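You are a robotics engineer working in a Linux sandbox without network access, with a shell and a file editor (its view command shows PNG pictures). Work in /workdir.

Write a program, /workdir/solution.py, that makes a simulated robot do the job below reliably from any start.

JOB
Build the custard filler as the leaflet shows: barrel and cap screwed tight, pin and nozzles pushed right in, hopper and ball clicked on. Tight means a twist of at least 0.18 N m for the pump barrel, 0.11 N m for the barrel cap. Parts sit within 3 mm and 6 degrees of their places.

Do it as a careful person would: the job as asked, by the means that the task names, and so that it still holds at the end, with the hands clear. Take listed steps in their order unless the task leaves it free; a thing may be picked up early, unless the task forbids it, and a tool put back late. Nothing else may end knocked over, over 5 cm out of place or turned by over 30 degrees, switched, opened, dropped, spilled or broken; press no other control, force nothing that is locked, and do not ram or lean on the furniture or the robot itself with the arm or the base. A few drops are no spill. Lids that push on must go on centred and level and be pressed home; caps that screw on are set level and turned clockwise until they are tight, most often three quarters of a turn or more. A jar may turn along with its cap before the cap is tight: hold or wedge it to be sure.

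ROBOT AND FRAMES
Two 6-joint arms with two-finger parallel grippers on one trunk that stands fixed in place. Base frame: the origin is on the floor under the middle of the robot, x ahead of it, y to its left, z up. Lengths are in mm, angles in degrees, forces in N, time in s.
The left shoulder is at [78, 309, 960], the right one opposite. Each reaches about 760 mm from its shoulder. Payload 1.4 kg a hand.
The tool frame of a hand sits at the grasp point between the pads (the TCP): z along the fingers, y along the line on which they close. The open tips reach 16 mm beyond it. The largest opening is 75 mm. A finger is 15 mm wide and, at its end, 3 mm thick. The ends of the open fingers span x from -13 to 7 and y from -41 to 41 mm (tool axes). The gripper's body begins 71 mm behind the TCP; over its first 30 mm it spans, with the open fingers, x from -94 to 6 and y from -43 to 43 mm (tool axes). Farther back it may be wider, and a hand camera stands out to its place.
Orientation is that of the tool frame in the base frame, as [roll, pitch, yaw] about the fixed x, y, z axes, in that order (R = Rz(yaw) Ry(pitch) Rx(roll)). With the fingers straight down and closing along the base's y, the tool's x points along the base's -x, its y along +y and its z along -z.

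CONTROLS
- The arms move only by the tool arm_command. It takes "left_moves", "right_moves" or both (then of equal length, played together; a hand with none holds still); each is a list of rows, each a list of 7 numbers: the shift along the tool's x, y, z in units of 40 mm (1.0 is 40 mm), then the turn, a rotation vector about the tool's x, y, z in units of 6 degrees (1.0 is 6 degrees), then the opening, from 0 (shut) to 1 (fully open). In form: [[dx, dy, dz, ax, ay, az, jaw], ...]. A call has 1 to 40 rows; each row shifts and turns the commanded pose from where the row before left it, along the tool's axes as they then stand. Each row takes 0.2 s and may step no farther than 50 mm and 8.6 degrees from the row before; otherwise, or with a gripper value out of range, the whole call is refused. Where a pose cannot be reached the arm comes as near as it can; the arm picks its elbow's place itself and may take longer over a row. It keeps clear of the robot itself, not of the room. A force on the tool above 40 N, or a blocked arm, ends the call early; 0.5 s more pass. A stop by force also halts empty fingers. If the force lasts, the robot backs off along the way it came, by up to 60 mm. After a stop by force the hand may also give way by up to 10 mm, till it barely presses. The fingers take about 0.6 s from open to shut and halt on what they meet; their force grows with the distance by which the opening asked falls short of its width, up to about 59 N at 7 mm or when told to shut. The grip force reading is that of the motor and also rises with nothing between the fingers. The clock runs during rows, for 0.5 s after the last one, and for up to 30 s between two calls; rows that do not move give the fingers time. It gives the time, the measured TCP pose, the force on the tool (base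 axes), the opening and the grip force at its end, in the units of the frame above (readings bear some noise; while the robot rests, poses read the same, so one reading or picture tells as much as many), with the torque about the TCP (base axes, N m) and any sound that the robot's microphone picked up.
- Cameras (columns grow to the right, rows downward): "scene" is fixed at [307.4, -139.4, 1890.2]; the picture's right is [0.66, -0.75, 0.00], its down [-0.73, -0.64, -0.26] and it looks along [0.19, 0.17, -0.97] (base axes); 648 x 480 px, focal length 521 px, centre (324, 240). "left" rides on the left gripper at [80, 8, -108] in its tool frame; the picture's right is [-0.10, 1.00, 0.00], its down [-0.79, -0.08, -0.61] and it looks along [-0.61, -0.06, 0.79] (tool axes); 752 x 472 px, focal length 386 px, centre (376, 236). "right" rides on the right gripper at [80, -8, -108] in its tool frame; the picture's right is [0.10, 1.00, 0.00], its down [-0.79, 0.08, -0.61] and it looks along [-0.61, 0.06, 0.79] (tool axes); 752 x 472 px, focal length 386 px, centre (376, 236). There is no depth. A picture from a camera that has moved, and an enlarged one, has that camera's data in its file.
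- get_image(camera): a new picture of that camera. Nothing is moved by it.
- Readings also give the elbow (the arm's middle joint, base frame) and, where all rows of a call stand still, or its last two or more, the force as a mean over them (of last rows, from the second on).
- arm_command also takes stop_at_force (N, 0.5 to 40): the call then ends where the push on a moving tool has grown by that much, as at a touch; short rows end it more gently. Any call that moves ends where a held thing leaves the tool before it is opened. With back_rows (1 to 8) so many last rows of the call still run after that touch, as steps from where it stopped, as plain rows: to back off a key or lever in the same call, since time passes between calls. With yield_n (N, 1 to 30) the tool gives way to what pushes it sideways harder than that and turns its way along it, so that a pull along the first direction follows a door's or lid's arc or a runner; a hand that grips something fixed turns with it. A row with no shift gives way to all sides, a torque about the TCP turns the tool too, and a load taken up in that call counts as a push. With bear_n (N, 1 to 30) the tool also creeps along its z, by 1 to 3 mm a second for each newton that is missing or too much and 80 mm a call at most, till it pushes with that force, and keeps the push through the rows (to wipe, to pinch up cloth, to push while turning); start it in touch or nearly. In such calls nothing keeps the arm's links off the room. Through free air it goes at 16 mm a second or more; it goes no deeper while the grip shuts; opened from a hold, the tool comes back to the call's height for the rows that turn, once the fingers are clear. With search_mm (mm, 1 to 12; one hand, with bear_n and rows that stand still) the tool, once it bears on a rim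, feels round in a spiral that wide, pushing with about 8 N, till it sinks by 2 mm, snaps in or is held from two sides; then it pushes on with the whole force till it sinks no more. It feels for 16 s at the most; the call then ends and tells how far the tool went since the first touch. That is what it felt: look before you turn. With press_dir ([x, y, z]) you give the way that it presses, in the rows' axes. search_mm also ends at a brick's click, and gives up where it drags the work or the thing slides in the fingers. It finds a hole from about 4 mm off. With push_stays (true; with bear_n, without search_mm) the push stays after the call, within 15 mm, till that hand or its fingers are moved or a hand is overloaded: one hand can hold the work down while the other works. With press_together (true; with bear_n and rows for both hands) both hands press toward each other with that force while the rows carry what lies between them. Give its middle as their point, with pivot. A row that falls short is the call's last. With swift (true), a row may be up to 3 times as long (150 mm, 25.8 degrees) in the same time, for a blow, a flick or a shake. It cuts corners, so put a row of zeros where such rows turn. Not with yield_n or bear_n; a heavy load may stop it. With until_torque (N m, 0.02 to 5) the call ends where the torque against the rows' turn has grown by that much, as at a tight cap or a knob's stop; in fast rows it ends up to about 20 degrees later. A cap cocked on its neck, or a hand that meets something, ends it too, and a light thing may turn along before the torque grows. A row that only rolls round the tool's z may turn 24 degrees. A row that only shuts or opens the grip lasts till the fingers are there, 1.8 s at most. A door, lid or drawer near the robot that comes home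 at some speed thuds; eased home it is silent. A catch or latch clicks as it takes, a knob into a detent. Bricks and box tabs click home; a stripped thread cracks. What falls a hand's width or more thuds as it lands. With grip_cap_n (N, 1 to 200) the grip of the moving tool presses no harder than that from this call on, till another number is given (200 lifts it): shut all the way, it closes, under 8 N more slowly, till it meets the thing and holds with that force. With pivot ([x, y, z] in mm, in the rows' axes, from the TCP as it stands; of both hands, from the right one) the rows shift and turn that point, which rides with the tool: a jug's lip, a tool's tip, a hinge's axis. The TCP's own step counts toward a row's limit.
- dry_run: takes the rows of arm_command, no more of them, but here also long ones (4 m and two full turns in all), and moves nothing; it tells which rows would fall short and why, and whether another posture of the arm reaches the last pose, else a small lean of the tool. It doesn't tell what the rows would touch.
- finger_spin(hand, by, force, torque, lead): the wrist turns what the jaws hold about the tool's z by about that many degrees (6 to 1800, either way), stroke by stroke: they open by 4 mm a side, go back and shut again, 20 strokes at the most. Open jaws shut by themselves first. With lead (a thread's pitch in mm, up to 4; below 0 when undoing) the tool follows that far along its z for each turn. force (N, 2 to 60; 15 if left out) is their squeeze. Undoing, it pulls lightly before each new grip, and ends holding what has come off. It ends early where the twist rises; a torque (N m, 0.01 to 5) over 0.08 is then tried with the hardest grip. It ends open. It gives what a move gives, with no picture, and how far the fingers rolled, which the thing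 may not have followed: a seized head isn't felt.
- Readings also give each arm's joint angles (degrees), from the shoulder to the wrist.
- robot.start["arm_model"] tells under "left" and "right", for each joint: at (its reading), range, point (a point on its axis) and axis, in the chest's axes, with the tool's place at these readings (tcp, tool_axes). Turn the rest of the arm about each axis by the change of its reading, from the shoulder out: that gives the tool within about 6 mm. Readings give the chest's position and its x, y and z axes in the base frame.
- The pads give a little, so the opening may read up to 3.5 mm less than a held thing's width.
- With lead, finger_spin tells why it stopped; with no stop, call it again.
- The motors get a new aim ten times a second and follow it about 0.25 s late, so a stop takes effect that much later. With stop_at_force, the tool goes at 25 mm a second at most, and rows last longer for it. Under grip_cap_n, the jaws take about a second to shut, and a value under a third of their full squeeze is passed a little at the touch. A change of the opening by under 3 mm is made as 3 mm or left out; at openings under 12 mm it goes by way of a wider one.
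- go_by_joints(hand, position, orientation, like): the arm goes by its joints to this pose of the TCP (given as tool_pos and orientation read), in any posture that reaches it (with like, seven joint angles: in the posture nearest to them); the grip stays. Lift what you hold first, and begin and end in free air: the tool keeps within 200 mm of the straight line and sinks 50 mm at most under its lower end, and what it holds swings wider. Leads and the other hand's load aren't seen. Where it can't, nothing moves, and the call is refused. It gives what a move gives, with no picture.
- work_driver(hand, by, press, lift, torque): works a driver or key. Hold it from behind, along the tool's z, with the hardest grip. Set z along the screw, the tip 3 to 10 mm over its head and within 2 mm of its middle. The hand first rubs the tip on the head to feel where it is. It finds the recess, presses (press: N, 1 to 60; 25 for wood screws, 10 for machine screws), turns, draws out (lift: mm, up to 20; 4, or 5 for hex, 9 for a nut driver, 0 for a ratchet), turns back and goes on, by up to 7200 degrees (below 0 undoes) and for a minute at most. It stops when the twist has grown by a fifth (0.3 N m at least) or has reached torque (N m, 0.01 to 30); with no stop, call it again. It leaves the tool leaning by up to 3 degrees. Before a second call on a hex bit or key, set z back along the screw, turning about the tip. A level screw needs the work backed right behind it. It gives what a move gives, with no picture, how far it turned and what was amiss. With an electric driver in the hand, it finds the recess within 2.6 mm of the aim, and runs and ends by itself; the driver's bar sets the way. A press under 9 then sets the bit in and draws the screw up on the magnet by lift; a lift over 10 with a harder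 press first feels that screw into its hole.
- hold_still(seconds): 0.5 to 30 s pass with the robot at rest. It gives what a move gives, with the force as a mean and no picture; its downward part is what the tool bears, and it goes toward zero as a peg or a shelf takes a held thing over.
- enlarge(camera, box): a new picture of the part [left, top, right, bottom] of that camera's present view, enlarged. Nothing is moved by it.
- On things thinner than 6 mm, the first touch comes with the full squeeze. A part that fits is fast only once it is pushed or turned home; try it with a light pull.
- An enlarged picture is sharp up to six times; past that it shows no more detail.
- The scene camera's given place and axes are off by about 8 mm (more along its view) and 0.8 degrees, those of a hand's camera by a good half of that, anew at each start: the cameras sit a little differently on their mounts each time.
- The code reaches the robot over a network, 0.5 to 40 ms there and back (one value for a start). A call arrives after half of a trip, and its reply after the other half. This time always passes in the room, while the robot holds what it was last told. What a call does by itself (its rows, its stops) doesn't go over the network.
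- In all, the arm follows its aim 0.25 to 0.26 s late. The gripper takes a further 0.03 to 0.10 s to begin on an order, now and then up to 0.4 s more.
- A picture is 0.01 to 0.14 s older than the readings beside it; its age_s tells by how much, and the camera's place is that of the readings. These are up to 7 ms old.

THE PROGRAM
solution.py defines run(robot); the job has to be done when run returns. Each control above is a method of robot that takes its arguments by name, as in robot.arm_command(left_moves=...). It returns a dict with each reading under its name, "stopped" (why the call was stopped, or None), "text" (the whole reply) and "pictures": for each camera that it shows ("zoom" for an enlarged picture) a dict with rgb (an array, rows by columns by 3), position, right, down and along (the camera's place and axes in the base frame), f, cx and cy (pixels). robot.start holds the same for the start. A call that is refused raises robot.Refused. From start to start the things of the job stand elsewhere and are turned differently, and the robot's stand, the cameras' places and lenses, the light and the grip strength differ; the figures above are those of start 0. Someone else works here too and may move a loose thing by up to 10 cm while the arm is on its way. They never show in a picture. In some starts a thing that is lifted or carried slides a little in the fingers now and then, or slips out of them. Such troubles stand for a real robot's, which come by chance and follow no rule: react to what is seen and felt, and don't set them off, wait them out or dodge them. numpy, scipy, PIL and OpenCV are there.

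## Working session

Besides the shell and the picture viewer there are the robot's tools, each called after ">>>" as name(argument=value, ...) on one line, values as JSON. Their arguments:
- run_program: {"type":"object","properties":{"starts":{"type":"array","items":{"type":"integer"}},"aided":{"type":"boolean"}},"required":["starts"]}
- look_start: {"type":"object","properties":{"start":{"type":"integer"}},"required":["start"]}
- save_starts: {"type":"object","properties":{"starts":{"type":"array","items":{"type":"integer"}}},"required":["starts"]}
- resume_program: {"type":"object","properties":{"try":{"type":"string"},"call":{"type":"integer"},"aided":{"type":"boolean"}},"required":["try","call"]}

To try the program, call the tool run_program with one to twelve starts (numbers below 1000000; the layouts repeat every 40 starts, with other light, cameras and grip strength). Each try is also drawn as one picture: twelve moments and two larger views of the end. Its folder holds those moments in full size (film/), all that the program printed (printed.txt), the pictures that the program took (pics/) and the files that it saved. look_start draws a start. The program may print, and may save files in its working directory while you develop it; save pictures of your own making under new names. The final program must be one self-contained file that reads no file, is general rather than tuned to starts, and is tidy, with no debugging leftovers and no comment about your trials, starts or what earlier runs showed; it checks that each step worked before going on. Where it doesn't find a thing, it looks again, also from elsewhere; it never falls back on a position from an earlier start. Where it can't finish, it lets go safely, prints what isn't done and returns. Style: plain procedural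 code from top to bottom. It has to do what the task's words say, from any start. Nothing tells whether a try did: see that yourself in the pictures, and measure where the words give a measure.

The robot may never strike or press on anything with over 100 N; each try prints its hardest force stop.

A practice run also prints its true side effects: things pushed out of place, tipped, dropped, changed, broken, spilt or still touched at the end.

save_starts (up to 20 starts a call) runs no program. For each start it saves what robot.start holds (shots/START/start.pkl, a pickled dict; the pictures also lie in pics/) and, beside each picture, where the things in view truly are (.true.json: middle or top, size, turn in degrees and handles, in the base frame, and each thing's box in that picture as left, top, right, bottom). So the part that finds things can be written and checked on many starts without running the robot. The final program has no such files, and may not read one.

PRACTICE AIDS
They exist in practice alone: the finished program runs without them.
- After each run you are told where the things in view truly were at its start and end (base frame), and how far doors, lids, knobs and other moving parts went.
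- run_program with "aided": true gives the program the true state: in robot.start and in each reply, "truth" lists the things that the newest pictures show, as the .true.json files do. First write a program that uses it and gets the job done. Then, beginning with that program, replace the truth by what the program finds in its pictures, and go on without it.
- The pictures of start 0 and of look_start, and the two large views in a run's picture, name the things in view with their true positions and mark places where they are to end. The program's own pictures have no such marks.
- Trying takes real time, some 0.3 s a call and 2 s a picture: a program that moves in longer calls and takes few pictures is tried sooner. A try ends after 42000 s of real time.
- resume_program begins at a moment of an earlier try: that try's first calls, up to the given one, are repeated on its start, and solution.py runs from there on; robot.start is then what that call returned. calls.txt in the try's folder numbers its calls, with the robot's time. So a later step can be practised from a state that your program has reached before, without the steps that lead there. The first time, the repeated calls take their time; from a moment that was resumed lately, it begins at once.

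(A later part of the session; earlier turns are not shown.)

```bash
cd /workdir/dev/src; cat a_geometry* b_kit*
```

```text
"""Builds the custard filler of the leaflet.

The hand cameras find each part by laying a model's edges on the picture. The same fit, with the part in the
fingers and its seat in one view, steers it in, and afterwards tells whether it is home.

Lengths are in mm, angles in degrees, forces in N and torques in N m. Poses are 4 x 4 matrices. The body's frame
has its origin on the board under the post, x toward the pump, y away from the nozzles and z up.
"""
import itertools

import cv2
import numpy as np
from scipy.optimize import least_squares
from scipy.spatial import ConvexHull
from scipy.spatial.transform import Rotation


class Trouble(Exception):
    """Something did not go as planned."""


# ---------------------------------------------------------------- poses

X, Y, Z = np.eye(3)


def pose(rotation, position):
    result = np.zeros(np.broadcast_shapes(np.shape(rotation)[:-2], np.shape(position)[:-1]) + (4, 4))
    result[..., :3, :3], result[..., :3, 3], result[..., 3, 3] = rotation, position, 1
    return result


def shift(position):
    return pose(np.eye(3), position)


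def turn(axis, angle=1.0):
    """A turn about an axis through the origin; a list of angles gives a list of poses."""
    return pose(Rotation.from_rotvec(np.multiply.outer(angle, axis), degrees=True).as_matrix(), np.zeros(3))


def inverse(frame):
    back = np.swapaxes(frame[..., :3, :3], -1, -2)
    return pose(back, -(back @ frame[..., :3, 3:])[..., 0])


def carried(frame, points):
    """The points of a frame, given in the frame that holds it."""
    return np.asarray(points, float) @ frame[:3, :3].T + frame[:3, 3]


def twist(numbers):
    """The pose of a shift and a rotation vector."""
    return shift(numbers[:3]) @ turn(numbers[3:6])


def untwist(frame):
    return np.concatenate([frame[..., :3, 3], Rotation.from_matrix(frame[..., :3, :3]).as_rotvec(degrees=True)], -1)


def pointing(heading, tilt):
    """The tool with its fingers tilted from straight down toward a heading, the camera behind them."""
    return turn(Z, heading) @ turn(Y, 180 - tilt)


def length(vector):
    return np.linalg.norm(vector, axis=-1)


# ---------------------------------------------------------------- shapes: lists of convex or turned solids

def hull(corners, sharp=True):
    """A convex solid with flat faces. One that is not sharp shows only the edges that lie on its silhouette."""
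    corners = np.array(corners, float)
    skin = ConvexHull(corners)
    joins = sorted((*sorted(np.delete(face, k)), i, j) for i, face in enumerate(skin.simplices)
                   for k, j in enumerate(skin.neighbors[i])
                   if j > i and skin.equations[i, :3] @ skin.equations[j, :3] < (0.97 if sharp else 0.9999))
    edges, faces = corners[np.array(joins)[:, :2]], skin.equations[np.array(joins)[:, 2:]]
    return dict(frame=np.eye(4), planes=np.unique(skin.equations.round(5), axis=0), middle=corners.mean(0), opaque=True,
                radius=length(corners - corners.mean(0)).max(), **(dict(lines=edges) if sharp else dict(folds=(edges, faces))))


def box(x0, x1, y0, y1, z0, z1):
    return hull([[x, y, z] for x in (x0, x1) for y in (y0, y1) for z in (z0, z1)])


def rounded(x, y, z, radius):
    """Points round a level rectangle from -x to x and from -y to y, with rounded corners."""
    angles = np.radians([0, 30, 60, 90])
    corner = np.c_[x - radius * (1 - np.cos(angles)), y - radius * (1 - np.sin(angles)), z + 0 * angles]
    return np.vstack([corner, corner[::-1] * [-1, 1, 1], corner * [-1, -1, 1], corner[::-1] * [1, -1, 1]])


def lathe(profile, frame=np.eye(4), opaque=True):
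    """A solid turned about z from (radius, height) corners; a third entry marks a corner that shows no edge."""
    profile = np.array([(*corner, 0)[:3] for corner in profile], float)
    section = np.vstack([profile[:, :2] + nudge for nudge in ([0, 0], [-0.01, 0], [0, 0.01])])
    section[section[:, 0] <= 0, 0] = -50
    low, high = profile[:, 1].min(), profile[:, 1].max()
    return dict(frame=frame, profile=profile, section=ConvexHull(section).equations, middle=Z * (low + high) / 2,
                radius=np.hypot(profile[:, 0].max(), (high - low) / 2), opaque=opaque)


def tube(outer, inner, low, high, frame=np.eye(4), opaque=True):
    return lathe([(inner, low), (outer, low), (outer, high), (inner, high), (inner, low, 1)], frame, opaque)


def sphere(radius, height):
    """A sphere whose middle lies on z, with a flat foot at the origin."""
    angles = np.linspace(-np.arcsin(height / radius), np.pi / 2, 12)
    return dict(lathe([(radius * np.cos(a), height + radius * np.sin(a), 1) for a in angles]), sphere=(radius, height))


def placed(shape, frame):
    return [{**solid, 'frame': frame @ solid['frame']} for solid in shape]


def distance(shape, points, far=60):
    """About how far the points lie outside a shape, up to far; below zero inside it."""
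    flat = points.reshape(-1, 3)
    result = np.full(len(flat), float(far))
    for solid in shape:
        offset = flat - carried(solid['frame'], solid['middle'])
        near = np.flatnonzero(np.einsum('ij,ij->i', offset, offset) < (solid['radius'] + far) ** 2)
        local = carried(np.linalg.inv(solid['frame']), flat[near])
        if 'planes' in solid:
            outside = local @ solid['planes'][:, :3].T + solid['planes'][:, 3]
        else:
            outside = np.c_[length(local[:, :2]), local[:, 2]] @ solid['section'][:, :2].T + solid['section'][:, 2]
        result[near] = np.minimum(result[near], outside.max(1))
    return result.reshape(points.shape[:-1])


def outline(shape, eye, step):
    """Points along the edges of a shape as seen from eye, and the directions of those edges."""
    points, directions = [np.zeros((0, 3))], [np.zeros((0, 3))]
    for solid in shape:
        frame, lines = solid['frame'], list(solid.get('lines', []))
        local, circles = carried(np.linalg.inv(frame), eye), []
        if 'folds' in solid:
            edges, faces = solid['folds']
            lines.extend(edges[np.prod(faces @ [*local, 1], 1) < 0])
        elif 'sphere' in solid:
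            radius, height = solid['sphere']
            sight = local - height * Z
            frame = frame @ pose(Rotation.align_vectors([sight], [Z])[0].as_matrix(), height * Z)
            circles = [(radius * np.sqrt(1 - min(1, radius ** 2 / (sight @ sight))), radius ** 2 / length(sight))]
        elif 'profile' in solid:
            circles = [(radius, height) for radius, height, smooth in solid['profile'] if radius > 0 and not smooth]
            for (r0, z0, _), (r1, z1, _) in zip(solid['profile'], solid['profile'][1:]):
                graze = (r0 + (r1 - r0) / (z1 - z0) * (local[2] - z0)) / length(local[:2]) if z1 > z0 + 0.3 else 1
                if abs(graze) < 1:
                    for angle in np.arctan2(local[1], local[0]) + np.array([1, -1]) * np.arccos(graze):
                        lines.append([[r * np.cos(angle), r * np.sin(angle), z] for r, z in ((r0, z0), (r1, z1))])
        for radius, height in circles:
            angles = np.linspace(0, 2 * np.pi, int(2 * np.pi * radius / step) + 4)[1:]
            cos, sin = np.cos(angles), np.sin(angles)
            points.append(carried(frame, np.c_[radius * cos, radius * sin, height + 0 * cos]))
            directions.append(np.c_[-sin, cos, 0 * cos] @ frame[:3, :3].T)
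        for line in lines:
            start, end = carried(frame, line)
            count = max(1, int(length(end - start) / step))
            points.append(start + np.outer((np.arange(count) + 0.5) / count, end - start))
            directions.append(np.tile((end - start) / length(end - start), (count, 1)))
    return np.vstack(points), np.vstack(directions)


def hidden(shape, points, eye, slack):
    """Which points a shape hides from eye, when it is shrunk by slack (or grown, if that is below zero)."""
    result = np.zeros(len(points), bool)
    span = length(eye - points)
    rays = (points - eye) / span[:, None]
    for solid in shape:
        middle = carried(solid['frame'], solid['middle']) - eye
        near = np.flatnonzero(middle @ middle - (rays @ middle) ** 2 < (solid['radius'] + 3) ** 2)
        if not solid['opaque'] or not len(near):
            continue
        back = np.linalg.inv(solid['frame'])
        p = carried(back, points[near])
        v = carried(back, eye) - p
        with np.errstate(divide='ignore', invalid='ignore'):
            if 'planes' in solid:
                speed = v @ solid['planes'][:, :3].T
                t = -(p @ solid['planes'][:, :3].T + solid['planes'][:, 3] + slack) / speed
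                result[near] |= np.where(speed < 0, t, 0).max(1).clip(0) < np.where(speed >= 0, t, 1).min(1).clip(None, 1)
                continue
            first = max(6 * slack, 0) / span[near]
            for (r0, z0, _), (r1, z1, _) in zip(solid['profile'], solid['profile'][1:]):
                if z0 == z1:
                    t = (z0 - p[:, 2]) / v[:, 2]
                    r = length(p[:, :2] + t[:, None] * v[:, :2])
                    result[near] |= (t > first) & (t < 1) & (r >= min(r0, r1)) & (r < max(r0, r1) - slack)
                    continue
                k = (r1 - r0) / (z1 - z0)
                r = r0 + k * (p[:, 2] - z0) - slack * np.sign(z1 - z0) * np.hypot(1, k)
                a = v[:, 0] ** 2 + v[:, 1] ** 2 - (k * v[:, 2]) ** 2
                b = p[:, 0] * v[:, 0] + p[:, 1] * v[:, 1] - r * k * v[:, 2]
                root = np.sqrt(b * b - a * (p[:, 0] ** 2 + p[:, 1] ** 2 - r * r))
                for t in ((-b - root) / a, (-b + root) / a):
                    z = p[:, 2] + t * v[:, 2]
                    result[near] |= (t > first) & (t < 1) & (z > min(z0, z1)) & (z < max(z0, z1))
    return result


# ---------------------------------------------------------------- the kit

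ALONG_Y = turn(X, -90)
INLET, PUMP = -80, 70
BODY = [
    box(-119.4, 124.4, -129.3, 39.2, 2.2, 11.6), box(-109.6, 103.9, -31, 31, 11.6, 61.5),
    *[lathe([(16.9, 61.5), (16.9, 79.5, 1), (15.6, 82), (11.9, 82), (11.9, 70, 1), (0, 70)], shift([x, 0, 0]))
      for x in (INLET, PUMP)],
    *[lathe([(0, -31), (8.9, -31, 1), (8.9, -56), (11.2, -56), (11.2, -31)], shift([x, 0, 43.6]) @ ALONG_Y)
      for x in (35, 85)],
    box(-11.8, 11.8, -15.7, 15.7, 61.5, 185.6), box(-15, -11.8, -15.7, 15.7, 170.6, 206),
    box(-11.8, 11.8, -15.7, -8.7, 185.6, 206), box(-11.8, 11.8, 8.7, 15.7, 185.6, 206),
    lathe([(5, -15.7)], shift([0, 0, 194]) @ ALONG_Y),
    *[box(20, 100, y - 1.4, y + 1.4, 11.6, 16.6) for y in (-123.7, -60.5)],
    *[box(x - 1.5, x + 1.5, -121.2, -63, 11.6, 16.6) for x in (6.5, 113.5)]]

# Upright parts have their origin in the middle of their foot, the handle in its hole, and the pin and the nozzles
# in the shoulder that seats, with y along the way in. rest: the origin's height over the board. axis: what the part
# is round about. colour: the logarithms of red / green, blue / green and brightness, each against the board's wood.
KIT = {
    'hopper': dict(rest=0, axis=Z, colour=(-0.08, 0.08, 0.0), shape=[
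        lathe([(0, 0), (21.9, 0), (21.9, 32, 1)]),
        lathe([(0, 32), (21.9, 32, 1), (52.4, 82.7, 1), (52.4, 108.8), (49, 108.8), (49, 83, 1), (0, 83)])]),
    'lid': dict(rest=0, axis=Z, colour=(-0.75, 0.25, 0.0), shape=[
        lathe([(0, 7), (54, 7), (54, 10.4), (0, 10.4)]), lathe([(0, 10.4), (50, 10.4, 1), (0, 12)]),
        lathe([(0, 11.6), (9.9, 11.6), (12, 27.9), (10.3, 30), (0, 30)])]),
    'tray': dict(rest=0, axis=None, colour=(-0.12, 0.22, -1.1), shape=[
        dict(hull(np.vstack([rounded(50 - k, 28.1 - k, z, 5.7 - k) for k, z in ((2.3, 0), (0, 2.3), (0, 15.8), (2.2, 18))]), False),
             lines=np.roll(rounded(47.6, 26.3, 18, 3), 1, 0).reshape(4, 4, 3)[:, :2])]),
    'handle': dict(rest=16, axis=None, colour=(-0.11, 0.18, -0.2), shape=[
        box(-10.7, 127.8, -7.6, 7.6, -7.67, 7.67),
        lathe([(3.9, 7.7), (3.9, 21.7, 1), (2.5, 24), (0, 24)], shift([118.2, 0, 0])),
        *[lathe([(5, y)], ALONG_Y) for y in (-7.6, 7.6)]]),
    'cap': dict(rest=0, axis=Z, colour=(-0.11, 0.2, -0.9), shape=[
        lathe([(0, 0.2), (27.65, 0.2), (27.65, 18), (6.9, 18), (6.9, 12, 1), (0, 12)])]),
    'ball': dict(rest=0, axis=Z, colour=(0.8, 0.15, -0.9), shape=[sphere(16.5, 15)]),
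    'ring': dict(rest=7, axis=Z, colour=(-0.6, -0.25, -0.5), shape=[
        lathe([(18, 0.4), (24, 0.4), (24, 7.35), (23.45, 8), (18.6, 8), (18, 7.35, 1), (18, 0.4, 1)])]),
    'collar': dict(rest=0, axis=Z, colour=(0.05, -0.75, -0.2), shape=[
        lathe([(6.65, 0.4), (13, 0.2), (13, 13.2), (12.45, 14), (7.6, 14), (6.65, 12.7), (6.65, 0.4, 1)])]),
    'cone': dict(rest=0, axis=Z, colour=(-0.38, 0.68, -0.8), shape=[
        lathe([(0, 0), (8.5, 0), (10, 2, 1), (10, 6), (0, 6)]), lathe([(5.95, 6), (5.95, 23, 1), (5.1, 25), (0, 25)])]),
    'pin': dict(rest=20, axis=Y, colour=(0.09, -0.58, -0.3), shape=[
        lathe([(0, -16), (7.87, -16), (8.8, -14.85), (8.8, -0.2), (0, -0.2)], ALONG_Y),
        lathe([(3.98, 0), (3.98, 36.6), (1.5, 42), (0, 42)], ALONG_Y)]),
    'nozzle': dict(rest=20, axis=Y, colour=(-0.13, 0.2, 0.15), shape=[
        lathe([(0, -18.1), (5.9, -18.1), (9.8, -14), (9.8, 0), (0, 0)], ALONG_Y),
        lathe([(7, 0), (7, 22.5), (0, 22.5)], ALONG_Y),
        lathe([(0, -60.6), (2, -60.6), (3.05, -56.3), (3.05, -18.1)], ALONG_Y)]),
    'piston': dict(rest=0, axis=Z, colour=(-0.11, 0.2, 0.0), shape=[
        lathe([(0, 0.1), (16.5, 0.1), (16.5, 13.9), (0, 13.9)]),
        lathe([(6, 13.9), (6, 70.6, 1), (5.15, 73), (0, 73)])]),
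    'spring': dict(rest=0, axis=Z, colour=(-0.1, 0.18, -0.1), shape=[
        tube(15.8, 13.4, z - 1.2, z + 1.2, opaque=False) for z in (1.3, 28.7)] + [
        lathe([(0, 2), (15.6, 2, 1), (15.6, 28, 1), (0, 28)], opaque=False)]),
    'barrel': dict(rest=0, axis=Z, colour=(-0.1, 0.15, -0.1), shape=[tube(22, 19.2, 0.2, 75, opaque=False)]),
}


def kind(name):
    return KIT[name.split()[0]]


def filling(shape, low, high, count):
    """Points spread evenly over where the distance from a shape lies between low and high."""
    edges = outline(shape, np.array([300.0, 200, 100]), 3)[0]
    points = np.random.default_rng(0).uniform(edges.min(0) - max(high, 0), edges.max(0) + max(high, 0), (6000, 3))
    gap = distance(shape, points)
    return points[(gap > low) & (gap < high)][:count]


for part in KIT.values():
    part['inside'], part['around'] = filling(part['shape'], -99, -0.5, 24), filling(part['shape'], 6, 12, 24)
    part['skin'] = filling(part['shape'], -2, 0, 60)
    part['middle'], part['low'] = part['skin'].mean(0), outline(part['shape'], 500 * X, 1)[0][:, 2].min()
```

```bash
cd /workdir/dev/src; cat c_vision* d_arm*
```

```text
# ---------------------------------------------------------------- fitting shapes to pictures
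# A picture carries its camera's pose in the base frame, and the shape of the hand that hides some of it.

def project(picture, points):
    local = carried(inverse(picture['pose']), points)
    scale = picture['f'] / np.maximum(local[..., 2:], 1e-3)
    return local[..., :2] * scale + [picture['cx'] - 0.5, picture['cy'] - 0.5]


def in_view(picture, points, blockers):
    pixels, eye = project(picture, points), picture['pose'][:3, 3]
    seen = ((pixels > 3) & (pixels < np.array(picture['rgb'].shape[1::-1]) - 4)).all(1)
    seen[seen] = ~hidden(picture['hand'], points[seen], eye, -1.2)
    seen[seen] = ~hidden(blockers, points[seen], eye, 0.25)
    return seen


def visible_edges(picture, shape, blockers, spacing):
    """Points on the shape's edges that the picture should show, their pixels and the edges' normals there."""
    eye = picture['pose'][:3, 3]
    away = length(carried(shape[0]['frame'], shape[0]['middle']) - eye)
    points, directions = outline(shape, eye, spacing * max(away, 80) / picture['f'])
    seen = in_view(picture, points, shape + blockers)
    pixels = project(picture, points[seen])
    along = project(picture, points[seen] + 0.1 * directions[seen]) - pixels
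    return points[seen], pixels, along[:, ::-1] * [-1, 1] / (length(along)[:, None] + 1e-9)


def gradients(picture):
    if 'gradients' not in picture:
        smooth = cv2.GaussianBlur(np.sqrt(picture['rgb'].astype('f4') + 20) * 24, (0, 0), 0.9)
        picture['gradients'] = [cv2.Sobel(smooth, cv2.CV_32F, k, 1 - k, scale=1 / 8) for k in (1, 0)]
        picture['grain'] = max(1.0, 2.5 * float(np.median(length(picture['gradients'][0][::4, ::4]))))
    return picture['gradients']


def edge_maps(picture, blur):
    """How much each pixel looks like an edge, for eight directions of its normal."""
    if 'maps' not in picture:
        gx, gy = gradients(picture)
        xx, xy, yy = (cv2.GaussianBlur(np.einsum('ijk,ijk->ij', a, b), (0, 0), 0.7)
                      for a, b in ((gx, gx), (gx, gy), (gy, gy)))
        across = [np.sqrt(np.maximum(0, cos * cos * xx + 2 * cos * sin * xy + sin * sin * yy))
                  for angle in np.arange(8) * np.pi / 8 for cos, sin in [np.float32([np.cos(angle), np.sin(angle)])]]
        picture['maps'] = {0: [np.maximum(0, across[k] - 1.5 * across[k - 4]) / (across[k] + 2 * picture['grain'])
                               for k in range(8)]}
    maps = picture['maps']
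    if blur not in maps:
        maps[blur] = np.stack([cv2.GaussianBlur(m, (0, 0), blur) - cv2.blur(m, (int(8 * blur + 9) | 1,) * 2)
                               for m in maps[0]])
    return maps[blur]


def edge_score(picture, pixels, normals, blur):
    """How well edge points lie on the picture's edges; the points run along the last axis but one."""
    maps = edge_maps(picture, blur)
    way = np.rint(np.arctan2(normals[..., 1], normals[..., 0]) * 8 / np.pi).astype(int) % 8
    at = np.rint(pixels.clip(0, np.array(maps.shape[:0:-1]) - 1)).astype(int)
    return maps[way, at[..., 1], at[..., 0]].sum(-1) * blur


def match(picture, pixels, normals, sigma):
    """For each edge point: how far along its normal the picture's edge lies, and how sure that is (0 to 1)."""
    gx, gy = gradients(picture)
    steps = np.arange(-int(3 * sigma + 2.5), int(3 * sigma + 2.5) + 1)
    nx, ny, along, across = normals[:, :1], normals[:, 1:], 0, 0
    for side in (-1.5, 0, 1.5):
        x, y = np.float32(pixels[:, :1] + steps * nx + side * ny), np.float32(pixels[:, 1:] + steps * ny - side * nx)
        a, b = cv2.remap(gx, x, y, cv2.INTER_CUBIC), cv2.remap(gy, x, y, cv2.INTER_CUBIC)
        across = across + (a * nx[..., None] + b * ny[..., None]) / 3
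        along = along + (a * ny[..., None] - b * nx[..., None]) / 3
    before, here, after = (length(across)[:, k:len(steps) - 2 + k] for k in range(3))
    peak = (here > before) & (here >= after)
    offset = steps[1:-1] + np.where(peak, 0.5 * (before - after) / np.minimum(before - 2 * here + after, -1e-6), 0)
    strength = np.maximum(0, here - 1.5 * length(along)[:, 1:-1]) ** 2 / (here ** 2 + (1.5 * picture['grain']) ** 2)
    weight = peak * strength * np.sqrt(here / (here.max(1)[:, None] + 1e-6)) * np.exp(-0.5 * (offset / sigma) ** 2)
    total = weight.sum(1)
    return (weight * offset).sum(1) / (total + 1e-9), total / (total + 0.15)


def fit(pictures, shape, guess, frame, spread, blockers=()):
    """Moves a shape from a guessed pose until its edges lie on those of the pictures.

    spread tells how far off the guess may be: shifts along the axes of frame, then turns about them.
    Gives the pose and the share of its edges that were found.
    """
    spread = np.array(spread, float)

    def moved(x):
        return frame @ twist(x * spread) @ inverse(frame)

    def linearise(x, spacing):
        views, now = [], moved(x)
        nudges = [moved(x + 0.01 * unit) @ inverse(now) for unit in np.eye(6)]
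        for picture in pictures:
            points, pixels, normals = visible_edges(picture, placed(shape, now @ guess), list(blockers), spacing)
            if len(points):
                slopes = np.stack([project(picture, carried(nudge, points)) - pixels for nudge in nudges], 2) / 0.01
                views.append((picture, pixels, normals, slopes))
        return views

    rng, x = np.random.default_rng(0), np.zeros(6)
    views = linearise(x, 5)
    total = sum(len(view[1]) for view in views)
    if total < 10:
        return guess, 0.0
    metric = sum(np.einsum('iak,ial->kl', view[3], view[3]) for view in views) / total
    size = np.sqrt(np.trace(metric))
    views = [(picture, *(array[keep] for array in arrays)) for picture, *arrays in views
             for keep in [rng.random(len(arrays[0])) < 300 / total]]

    def best(trials, blur, count):
        score = sum(edge_score(picture, pixels + (trials @ slopes.reshape(-1, 6).T).reshape(len(trials), -1, 2),
                               normals, blur) for picture, pixels, normals, slopes in views)
        return trials[np.argsort(0.0015 * (trials ** 2).sum(1) - score / min(total, 300))[:count]]

    trials = rng.normal(size=(int(np.clip(120 * size, 500, 4000)), 6)) * 1.3 * (spread > 0)
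    for blur in [b for b in (6, 3, 3, 1.5, 1.5, 1.5) if b <= max(1.5, size / 2.5)]:
        trials = best(trials, blur, 25)
        scatter = np.linalg.cholesky(np.linalg.inv(metric * 6 / blur ** 2 + 3 * np.eye(6)))
        trials = np.vstack([trials, np.repeat(trials, 20, 0) + rng.normal(size=(500, 6)) @ scatter.T * (spread > 0)])
    x, quality = best(trials, 1.5, 1)[0], 0.0
    for sigma in (2.5, 1.5, 1.0, 1.0):
        stiffness, pull, weights = np.eye(6), -x, []
        for picture, pixels, normals, slopes in linearise(x, 5):
            offset, weight = match(picture, pixels, normals, sigma)
            rows = np.einsum('ia,iak->ik', normals, slopes)
            stiffness = stiffness + 0.4 * rows.T @ (rows * weight[:, None])
            pull = pull + 0.4 * rows.T @ (weight * offset)
            weights.extend(weight)
        x, quality = x + np.linalg.solve(stiffness, pull), sum(weights) / (len(weights) + 5)
    return twist(untwist(moved(x) @ guess)), quality


def peaks(places, scores, apart, count):
    """The indices of the best places that lie some way apart."""
    found, scores = [], scores.copy()
    while len(found) < count and scores.max() > 0:
        found.append(scores.argmax())
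        scores[length(places - places[found[-1]]) < apart] = 0
    return found


def colours(picture, points):
    """The logarithms of red / green, blue / green and brightness where the picture shows the points."""
    if 'colours' not in picture:
        red, green, blue = np.log(cv2.GaussianBlur(picture['rgb'].astype('f4'), (0, 0), 1.2) + 12).transpose(2, 0, 1)
        picture['colours'] = np.dstack([red - green, blue - green, green])
    at = np.rint(project(picture, points).clip(0, np.array(picture['rgb'].shape[1::-1]) - 1)).astype(int)
    return picture['colours'][at[..., 1], at[..., 0]]


# ---------------------------------------------------------------- the robot and the room

SIDE, OTHER = {'left': 1, 'right': -1}, {'left': 'right', 'right': 'left'}
LOWEST, HIGHEST = np.array([[-148, -88, 20, -88, 2, -118], [173, 118, 175, 88, 178, 118]])
FOREARM, CROOK = np.hypot(245, 60), np.degrees(np.arctan2(60, 245))
STIFFNESS = np.radians([80, 80, 80, 10, 10, 10])  # N m for each degree that a joint is short of its aim
FRICTION_LAG = np.array([0.27, 0.8, 0.8, 0.6, 0.4, 0.45])
STRAIN = 172  # an aim much farther than this from the tool counts as a blocked arm
BACKLASH = np.array([0.17, 0, 0, 0, 0.12, 0])
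HOME = np.array([-20, -8, 100, 80, 90, 0.0])
STAND = [box(-70, 170, -400, 400, 845, 895), lathe([(0, 895), (30, 895), (30, 1900), (0, 1900)], shift([-20, 0, 0]))]

KNUCKLE = [(7.9, 0, -13), (7.9, 6.4, -13), (-29.5, 0, -12), (-29.5, 3, -13)]
HEEL = [(8.7, 0, -56), (8.7, 24, -56), (-39, 0, -27), (-39, 24, -56)]
FINGER = [KNUCKLE + [(7.2, 0, 15.5), (7.2, 2.2, 14.2), (-4.7, 0, 16.5), (-4, 2.2, 15.5)],
          KNUCKLE + HEEL + [(8.7, 18, -42.6)], HEEL + [(-94, 0, -43), (-94, 0, -56), (-94, 24, -56)]]
FINGERS = {side: [hull(np.array(piece) * [1, side, 1]) for piece in FINGER] for side in (1, -1)}
PALM = box(-95, 9, -62, 62, -101, -55)
FINGER_POINTS = np.unique(np.vstack([outline(FINGERS[1][:1], Z, 8)[0], outline(FINGERS[1][1:], Z, 22)[0],
                                     *FINGER]).round(), axis=0)
HAND_BALLS = np.array([(x, y, -83, 14) for x in range(-82, 0, 19) for y in (-31, -10, 10, 31)]
                      + [(-44, 0, -120, 44), (-44, 0, -166, 44), (85, 0, -114, 26), (55, 0, -128, 16), (25, 0, -138, 16)])
FINGER_EDGES = [[(7.22, 2.11, 14.13), (7.88, 6.34, -12.82), (8.67, 17.89, -42.58)],
                [(-4.7, -0.11, 16.44), (-16.85, -0.15, 2.89), (-28.4, 0.45, -11.04), (-38.96, 0.57, -26.72)],
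                [(7.22, 2.11, 14.13), (6.76, 0, 15.3), (-4.7, -0.11, 16.44)]]

# What the program knows. world: the poses of the body and the board, of the loose parts, and (in the body's frame)
# of the fitted ones. arms: each arm's aim, readings and calibration, and what it holds.
controls = None
world = {}
arms = {}


def links(hand, joints):
    """The frames that the six joints carry, and last the tool's; the joints' axes are in joint_axes."""
    joints = np.asarray(joints, float) - [0, 0, 90, 0, 90, 0]
    origins = [(60, 300 * SIDE[hand], 960), (20, 0, 0), (0, 0, 264), (245, 0, 60), (74, 0, 0), (0, 0, 0)]
    frames = [np.eye(4)]
    for k, (origin, axis) in enumerate(zip(origins, joint_axes(hand))):
        frames.append(frames[-1] @ shift(origin) @ turn(axis, joints[..., k]))
    return frames[1:] + [frames[-1] @ shift([166.3, 0, -44]) @ turn(Y, 90)]


def joint_axes(hand):
    return [-SIDE[hand] * Z, Y, Y, Y, SIDE[hand] * Z, -SIDE[hand] * X]


def joints_for(hand, tool):
    """The joint angles for a pose of the tool; out of reach, the elbow comes out straight."""
    side = SIDE[hand]
    x, y, z, position = np.moveaxis(tool[..., :3, :], -1, 0)
    wrist = position - 166.3 * z - 44 * x - [60, 300 * side, 960]
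    heading = np.arctan2(wrist[..., 1], wrist[..., 0])
    ahead = np.stack([np.cos(heading), np.sin(heading), 0 * heading], -1)
    pitch = np.arctan2((z * ahead).sum(-1), z[..., 2]) % (2 * np.pi)
    yaw = np.arcsin(np.cross(ahead, z)[..., 2].clip(-1, 1))
    out, up = length(wrist[..., :2]) - 20 - 74 * np.sin(pitch), wrist[..., 2] - 74 * np.cos(pitch)
    elbow = np.arccos(((out ** 2 + up ** 2 - 264 ** 2 - FOREARM ** 2) / (2 * 264 * FOREARM)).clip(-1, 1))
    shoulder = np.arctan2(out, up) - np.arctan2(FOREARM * np.sin(elbow), 264 + FOREARM * np.cos(elbow))
    top = np.sin(pitch)[..., None] * Z - np.cos(pitch)[..., None] * ahead
    roll = np.arctan2((top * y).sum(-1), -(top * x).sum(-1))
    angles = [-side * heading, shoulder, elbow, pitch - shoulder - elbow, side * yaw, -side * roll]
    return np.degrees(np.stack(angles, -1)) + [0, 0, CROOK, -CROOK, 90, 0]


def room_in_joints(joints):
    """How far the joints are from their limits."""
    return np.minimum(joints - LOWEST, HIGHEST - joints).min(-1)


def tool_of(hand):
    return links(hand, arms[hand]['joints'] + arms[hand]['offsets'])[-1]


def hand_shape(gap):
    return [PALM] + [solid for side in (1, -1) for solid in placed(FINGERS[side], shift([0, side * gap / 2, 0]))]


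def arm_balls(frames):
    """The middles and radii of balls that cover the forearm, the wrist and the hand without its fingers."""
    balls = [(2, (245 * k / 6, 0, 60 * k / 6, 42)) for k in range(7)] + [(3, (35, 0, 50, 40)), (3, (74, 0, 62, 40))]
    balls += [(6, ball) for ball in HAND_BALLS]
    middles = np.stack([frames[k][..., :3, :] @ [*ball[:3], 1] for k, ball in balls], -2)
    return middles, np.array([ball[3] for _, ball in balls])


def arm_shape(hand):
    """The shape of a forearm and its hand as they stand."""
    frames = links(hand, arms[hand]['joints'] + arms[hand]['offsets'])
    balls = [placed([sphere(radius, radius)], shift(middle - radius * Z))[0] for middle, radius in zip(*arm_balls(frames))]
    return balls + placed(hand_shape(arms[hand]['gap']), frames[6])


def things(without=()):
    """The shape of the body and of all parts that stand about or are fitted."""
    poses = {**world['loose'], **{name: world['body'] @ seat for name, seat in world['fitted'].items()}}
    shape = [] if 'body' in without else placed(BODY, world['body'])
    return shape + [solid for name, at in poses.items() if name not in without
                    for solid in placed(kind(name)['shape'], at)]


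def clearance(hand, joints, gap, shape, load=np.zeros((0, 3)), tips=True):
    """For each posture: how far the arm, and a load (points in the tool's frame), keep from a shape and the room."""
    frames = links(hand, joints)
    fingers = FINGER_POINTS[tips | (FINGER_POINTS[:, 2] < 0)] + [0, gap / 2, 0]
    local, (middles, radii) = np.vstack([fingers, fingers * [1, -1, 1], load]), arm_balls(frames)
    points = np.hstack([middles, local @ frames[6][:, :3, :3].transpose(0, 2, 1) + frames[6][:, None, :3, 3]])
    other_arm = arms[OTHER[hand]]['stays'] or [box(-100, 300, *np.sort(-SIDE[hand] * np.array([220, 460])), 915, 1350)]
    on_board = carried(inverse(world['board']), points)
    leaflet = np.maximum(180 + 0.3 * on_board[..., 2] - on_board[..., 1], on_board[..., 2] - 300)
    gaps = np.minimum.reduce([distance(shape + world['unseen'] + STAND, points, 80), on_board[..., 2], leaflet,
                              distance(other_arm, points, 100) - 20])
    return (gaps - np.r_[radii, np.zeros(len(local))]).min(1)


# ---------------------------------------------------------------- moving
# The joints are springs with friction. Each move therefore aims a little past its goal, by the lag that the joint
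# last showed in that direction, and a push is made by aiming as far past the contact as the force takes.

def note(reply):
    """Takes in the readings of a reply."""
    world['snaps'] += 'snap' in str(reply.get('heard'))
    for hand, arm in arms.items():
        rotation = Rotation.from_euler('xyz', reply[hand + '_orientation'], degrees=True).as_matrix()
        angles = np.delete(reply[hand + '_joint angles'], 2)
        # The pose reading is finer than the angle readings, except where the elbow is almost straight.
        errors = untwist(inverse(links(hand, angles + np.eye(7, 6))[-1]) @ pose(rotation, reply[hand + '_tool_pos']))
        errors *= [0.4, 0.4, 0.4, 1, 1, 1]
        slopes = errors[6] - errors[:6]
        arm['read'] = angles + np.linalg.solve(slopes @ slopes.T + np.eye(6), slopes @ errors[6])
        arm['joints'] = np.clip(arm.get('joints', arm['read']), arm['read'] - BACKLASH, arm['read'] + BACKLASH)
        arm['gap'] = reply[hand + '_finger_gap']
        arm['force'] = np.array(reply.get(hand + '_mean force') or reply[hand + '_force'])
        arm['torque'] = np.array(reply[hand + '_ft_torque'])
    return reply


def set_aim(hand, joints):
    """Goes to a posture close by with the absolute command, after which the arm's aim is known exactly."""
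    tool = links(hand, joints)[-1]
    angles = Rotation.from_matrix(tool[:3, :3]).as_euler('xyz', degrees=True)
    note(controls.go_by_joints(hand=hand, position=tool[:3, 3].tolist(), orientation=angles.tolist()))
    arms[hand].update(aim=np.array(joints), aim_known=True, rested=False)


def play(hand, aims, **options):
    """Runs through the aims (joint angles), a row for each. Gives the last reply."""
    arm, path = arms[hand], [arms[hand]['aim']]
    arm['rested'] = False
    for aim in np.clip(aims, LOWEST - 5 * np.eye(6)[2], HIGHEST):
        step = untwist(inverse(links(hand, path[-1])[-1]) @ links(hand, aim)[-1])
        path.extend(np.linspace(path[-1], aim, int(max(length(step[:3]) / 44, length(step[3:]) / 7.8)) + 2)[1:])
    tools = links(hand, path)[-1]
    rows = np.c_[untwist(inverse(tools[:-1]) @ tools[1:]) / [40, 40, 40, 6, 6, 6], [arm['jaw'] / 75] * (len(path) - 1)]
    for first in range(0, len(rows), 40):
        reply = note(controls.arm_command(**{hand + '_moves': rows[first:first + 40].tolist()}, **options))
        if reply['stopped']:
            for either in arms.values():  # a stop drops the aims of both arms
                either.update(aim=either['read'], aim_known=False)
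            return reply
    arm['aim'] = path[-1]
    return reply


def open_jaw(hand, opening):
    arms[hand].update(jaw=min(opening, 75), held=None)
    play(hand, [arms[hand]['aim']])


def shut_jaw(hand, force):
    arms[hand]['jaw'] = 0
    play(hand, [arms[hand]['aim']] * 3, grip_cap_n=force)


def resting(hand):
    """The aim that leaves each joint where it is, in the middle of what its friction holds."""
    return arms[hand]['read'] + (arms[hand]['lag'][0] - arms[hand]['lag'][1]) / 2


def follow(hand, path, **options):
    """Moves along true postures, leading each joint by its lag."""
    arm = arms[hand]
    path = np.vstack([arm['joints'], path - arm['offsets']])
    steps, moving = np.diff(path, axis=0), np.abs(path - path[0]).max(0) > 0.12
    ways = np.where(np.abs(steps) > 0.01, np.sign(steps), np.sign(path[-1] - path[0]))
    aims = path[1:] + ways * (np.where(ways > 0, *arm['lag']) + BACKLASH)
    reply = play(hand, np.where(moving, [*aims, aims[-1]], resting(hand)), **options)
    return reply, ways[-1] * (np.abs(path[-1] - path[0]) > 0.6)


def glide(hand, goal, speed=60, learn=False, **options):
    """Moves the tool in a straight line. In free air it can learn the joints' lag on the way."""
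    arm, start = arms[hand], tool_of(hand)
    step = untwist(inverse(start) @ goal)
    count = int(max(length(step[:3]), 4 * length(step[3:])) / (0.2 * speed)) + 1
    tools = np.array([start @ twist(step * k / count) for k in range(1, count + 1)])
    reply, ways = follow(hand, joints_for(hand, tools), **options)
    log('    glide', (joints_for(hand, goal) - joints_for(hand, start)).round(1), 'err', (joints_for(hand, goal) - arm['joints'] - arm['offsets']).round(2), 'aim-read', (arm['aim'] - arm['read']).round(2), 'L' * learn)  #dev
    if learn and not reply['stopped']:
        lag = np.clip((arm['aim'] - arm['read']) * ways, -1, 2.5)
        arm['lag'] += 0.5 * np.array([ways > 0, ways < 0]) * (lag - arm['lag'])
    return reply


def settle(hand, goal, way=-Z):
    """Comes to rest at a pose after a short run-up in every joint, ready to go on along way."""
    joints = joints_for(hand, goal)
    run_up = joints - joints_for(hand, shift(-12 * way) @ goal)
    run_up = np.where(run_up < -0.02, -1, 1) * np.maximum(np.abs(run_up), [0.45, 0.8, 0.8, 0.8, 0.8, 0.8])
    follow(hand, np.linspace(arms[hand]['joints'] + arms[hand]['offsets'], joints - run_up, 3)[1:])
    glide(hand, goal, 35, learn=True)


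def levers(hand, point):
    """How far a point of the hand moves for a degree of each joint, and about which axes it turns."""
    frames = links(hand, arms[hand]['joints'] + arms[hand]['offsets'])
    axes = np.array([frame[:3, :3] @ axis for frame, axis in zip(frames, joint_axes(hand))])
    return np.radians(np.cross(axes, point - np.array(frames[:6])[:, :3, 3])), axes


def trim(hand, point, target):
    """Sets the wrist so that the shoulder alone will bring a point of the tool down onto a target.

    Joints at rest stay stuck, which makes this finer than a move of the whole arm.
    """
    arm, extra = arms[hand], np.zeros(6)
    for count in range(7):
        here = carried(tool_of(hand), point)
        moves, needed = levers(hand, here)[0], np.zeros(6)
        needed[[1, 3, 4]] = np.linalg.solve(moves[[1, 3, 4]].T, target - here)
        misses = length(moves[:, :2]) * np.abs(needed) * [0, 0, 0, 1, 1, 0]
        log('    trim', (needed * length(moves[:, :2]))[3:5].round(2), (here - target)[2].round(1))  #dev
        if misses.max() < 0.5 + 0.1 * count:
            return
        if count == 0:
            ways = np.where(needed < 0, -1, 1)
            lags = np.where(ways > 0, *arm['lag']) + BACKLASH
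        extra += 0.5 * needed * (count > 0) * (misses > 0.45)
        goal = arm['joints'] + needed + extra
        aims = [goal - ways * (lags + 0.8)] * 2 + [goal + ways * lags] * 2
        play(hand, np.where(misses > 0.45, aims, resting(hand)))


def push(hand, tool, point, forces, **options):
    """Aims at a pose of the tool, and past it by what it takes to push at a point with each force in turn."""
    arm, joints = arms[hand], joints_for(hand, tool)
    ways = np.clip(20 * (joints_for(hand, shift(forces[0] / length(forces[0])) @ tool) - joints), -1, 1)
    bends = np.asarray(forces) @ np.degrees(levers(hand, point)[0]).T / 1000 / STIFFNESS
    return play(hand, joints - arm['offsets'] + ways * np.where(ways > 0, *arm['lag']) + bends, **options)


def backward(tool):
    """The level direction from the fingers toward the camera's side."""
    direction = (tool[:3, 0] - tool[:3, 2]) * [1, 1, 0]
    return direction / length(direction)


def load_of(hand):
    arm = arms[hand]
    return carried(arm['grip'], kind(arm['held'])['skin']) if arm['held'] else np.zeros((0, 3))


def route(hand, goal):
    """Postures that lead to a goal posture clear of everything, going up and over where need be."""
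    arm, shape, load = arms[hand], things(), load_of(hand)
    nodes = [arm['joints'] + arm['offsets'], goal]
    ends = links(hand, nodes)[-1]
    end_room = clearance(hand, nodes, arm['gap'], shape, load)
    cruise = world['board'][2, 3] + 125 + length(load).max(initial=20).clip(None, 70)  # over the tallest loose part
    lifted = [[0], [1]]
    for tool, group in zip(ends, lifted):
        inward = ([60, 300 * SIDE[hand], 0] - tool[:3, 3]) * [1, 1, 0]
        for up in (0, 40, 90, 150, 220, 290):
            for aside in (0 * Z, 0.12 * inward, 0.3 * inward, -0.3 * inward, 60 * backward(tool)):
                joints = joints_for(hand, shift(up * Z + aside) @ tool)
                if up + length(aside) and room_in_joints(joints) > 2:
                    group.append(len(nodes))
                    nodes.append(joints)
    tools, checked = links(hand, nodes)[-1], {}

    def span(a, b):
        return length(tools[a, :3, 3] - tools[b, :3, 3]) + 2 * np.abs(nodes[a] - nodes[b]).max()

    def free(a, b, widening):
        """Whether the way is high enough, and clear by a margin that widens with the distance from both ends."""
        if (a, b) not in checked:
            joints = np.linspace(nodes[a], nodes[b], int(span(a, b) / 18) + 2)
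            points = links(hand, joints)[-1][:, :3, 3]
            offsets = points[:, None] - ends[:, :3, 3]
            floor = np.minimum(cruise, (ends[:, 2, 3] - 15 + 0.6 * length(offsets[..., :2])).min(1))
            gaps = clearance(hand, joints, arm['gap'], shape, load) if all(points[:, 2] >= floor) else -np.inf
            checked[a, b] = gaps, length(offsets)
        gaps, from_ends = checked[a, b]
        return np.all(gaps >= np.minimum(26, (end_room - 2 + widening * from_ends).min(1)))

    ways = sorted((span(0, a) + span(a, b) + span(b, 1), a, b) for a in lifted[0] for b in lifted[1])
    for widening, (_, a, b) in itertools.product((0.15, 0.06, 0), ways):
        if all(free(i, j, widening) for i, j in ((0, a), (b, 1), (a, b)) if i != j):
            return [nodes[k] for k in dict.fromkeys([0, a, b, 1])]
    raise Trouble('there is no free way for the %s arm' % hand)


def travel(hand, goal):
    """Goes to a pose of the tool, or to a posture, by a free way. The other arm goes home first, unless it has to stay."""
    arm, other = arms[hand], arms[OTHER[hand]]
    if not other['home'] and not other['stays']:
        travel(OTHER[hand], HOME)
    if not arm['aim_known']:
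        set_aim(hand, arm['read'])
    posture = goal if goal is HOME else joints_for(hand, goal)
    if room_in_joints(posture) < -2:
        raise Trouble('the %s arm cannot reach where it has to go' % hand)
    stops, path = route(hand, posture), []
    for a, b in zip(stops, stops[1:]):
        step = untwist(inverse(links(hand, a)[-1]) @ links(hand, b)[-1])
        count = int(max(length(step[:3]) / 30, length(step[3:]) / 5.5, np.abs(b - a).max() / 7)) + 2
        share = np.arange(1, count + 1) / count
        path.extend(a + np.outer(share - np.sin(2 * np.pi * share) / 10, b - a))
    arm['home'] = False
    reply, _ = follow(hand, np.array(path))
    if reply['stopped']:
        raise Trouble('the %s arm %s' % (hand, reply['stopped']))
    arm['home'] = goal is HOME
```

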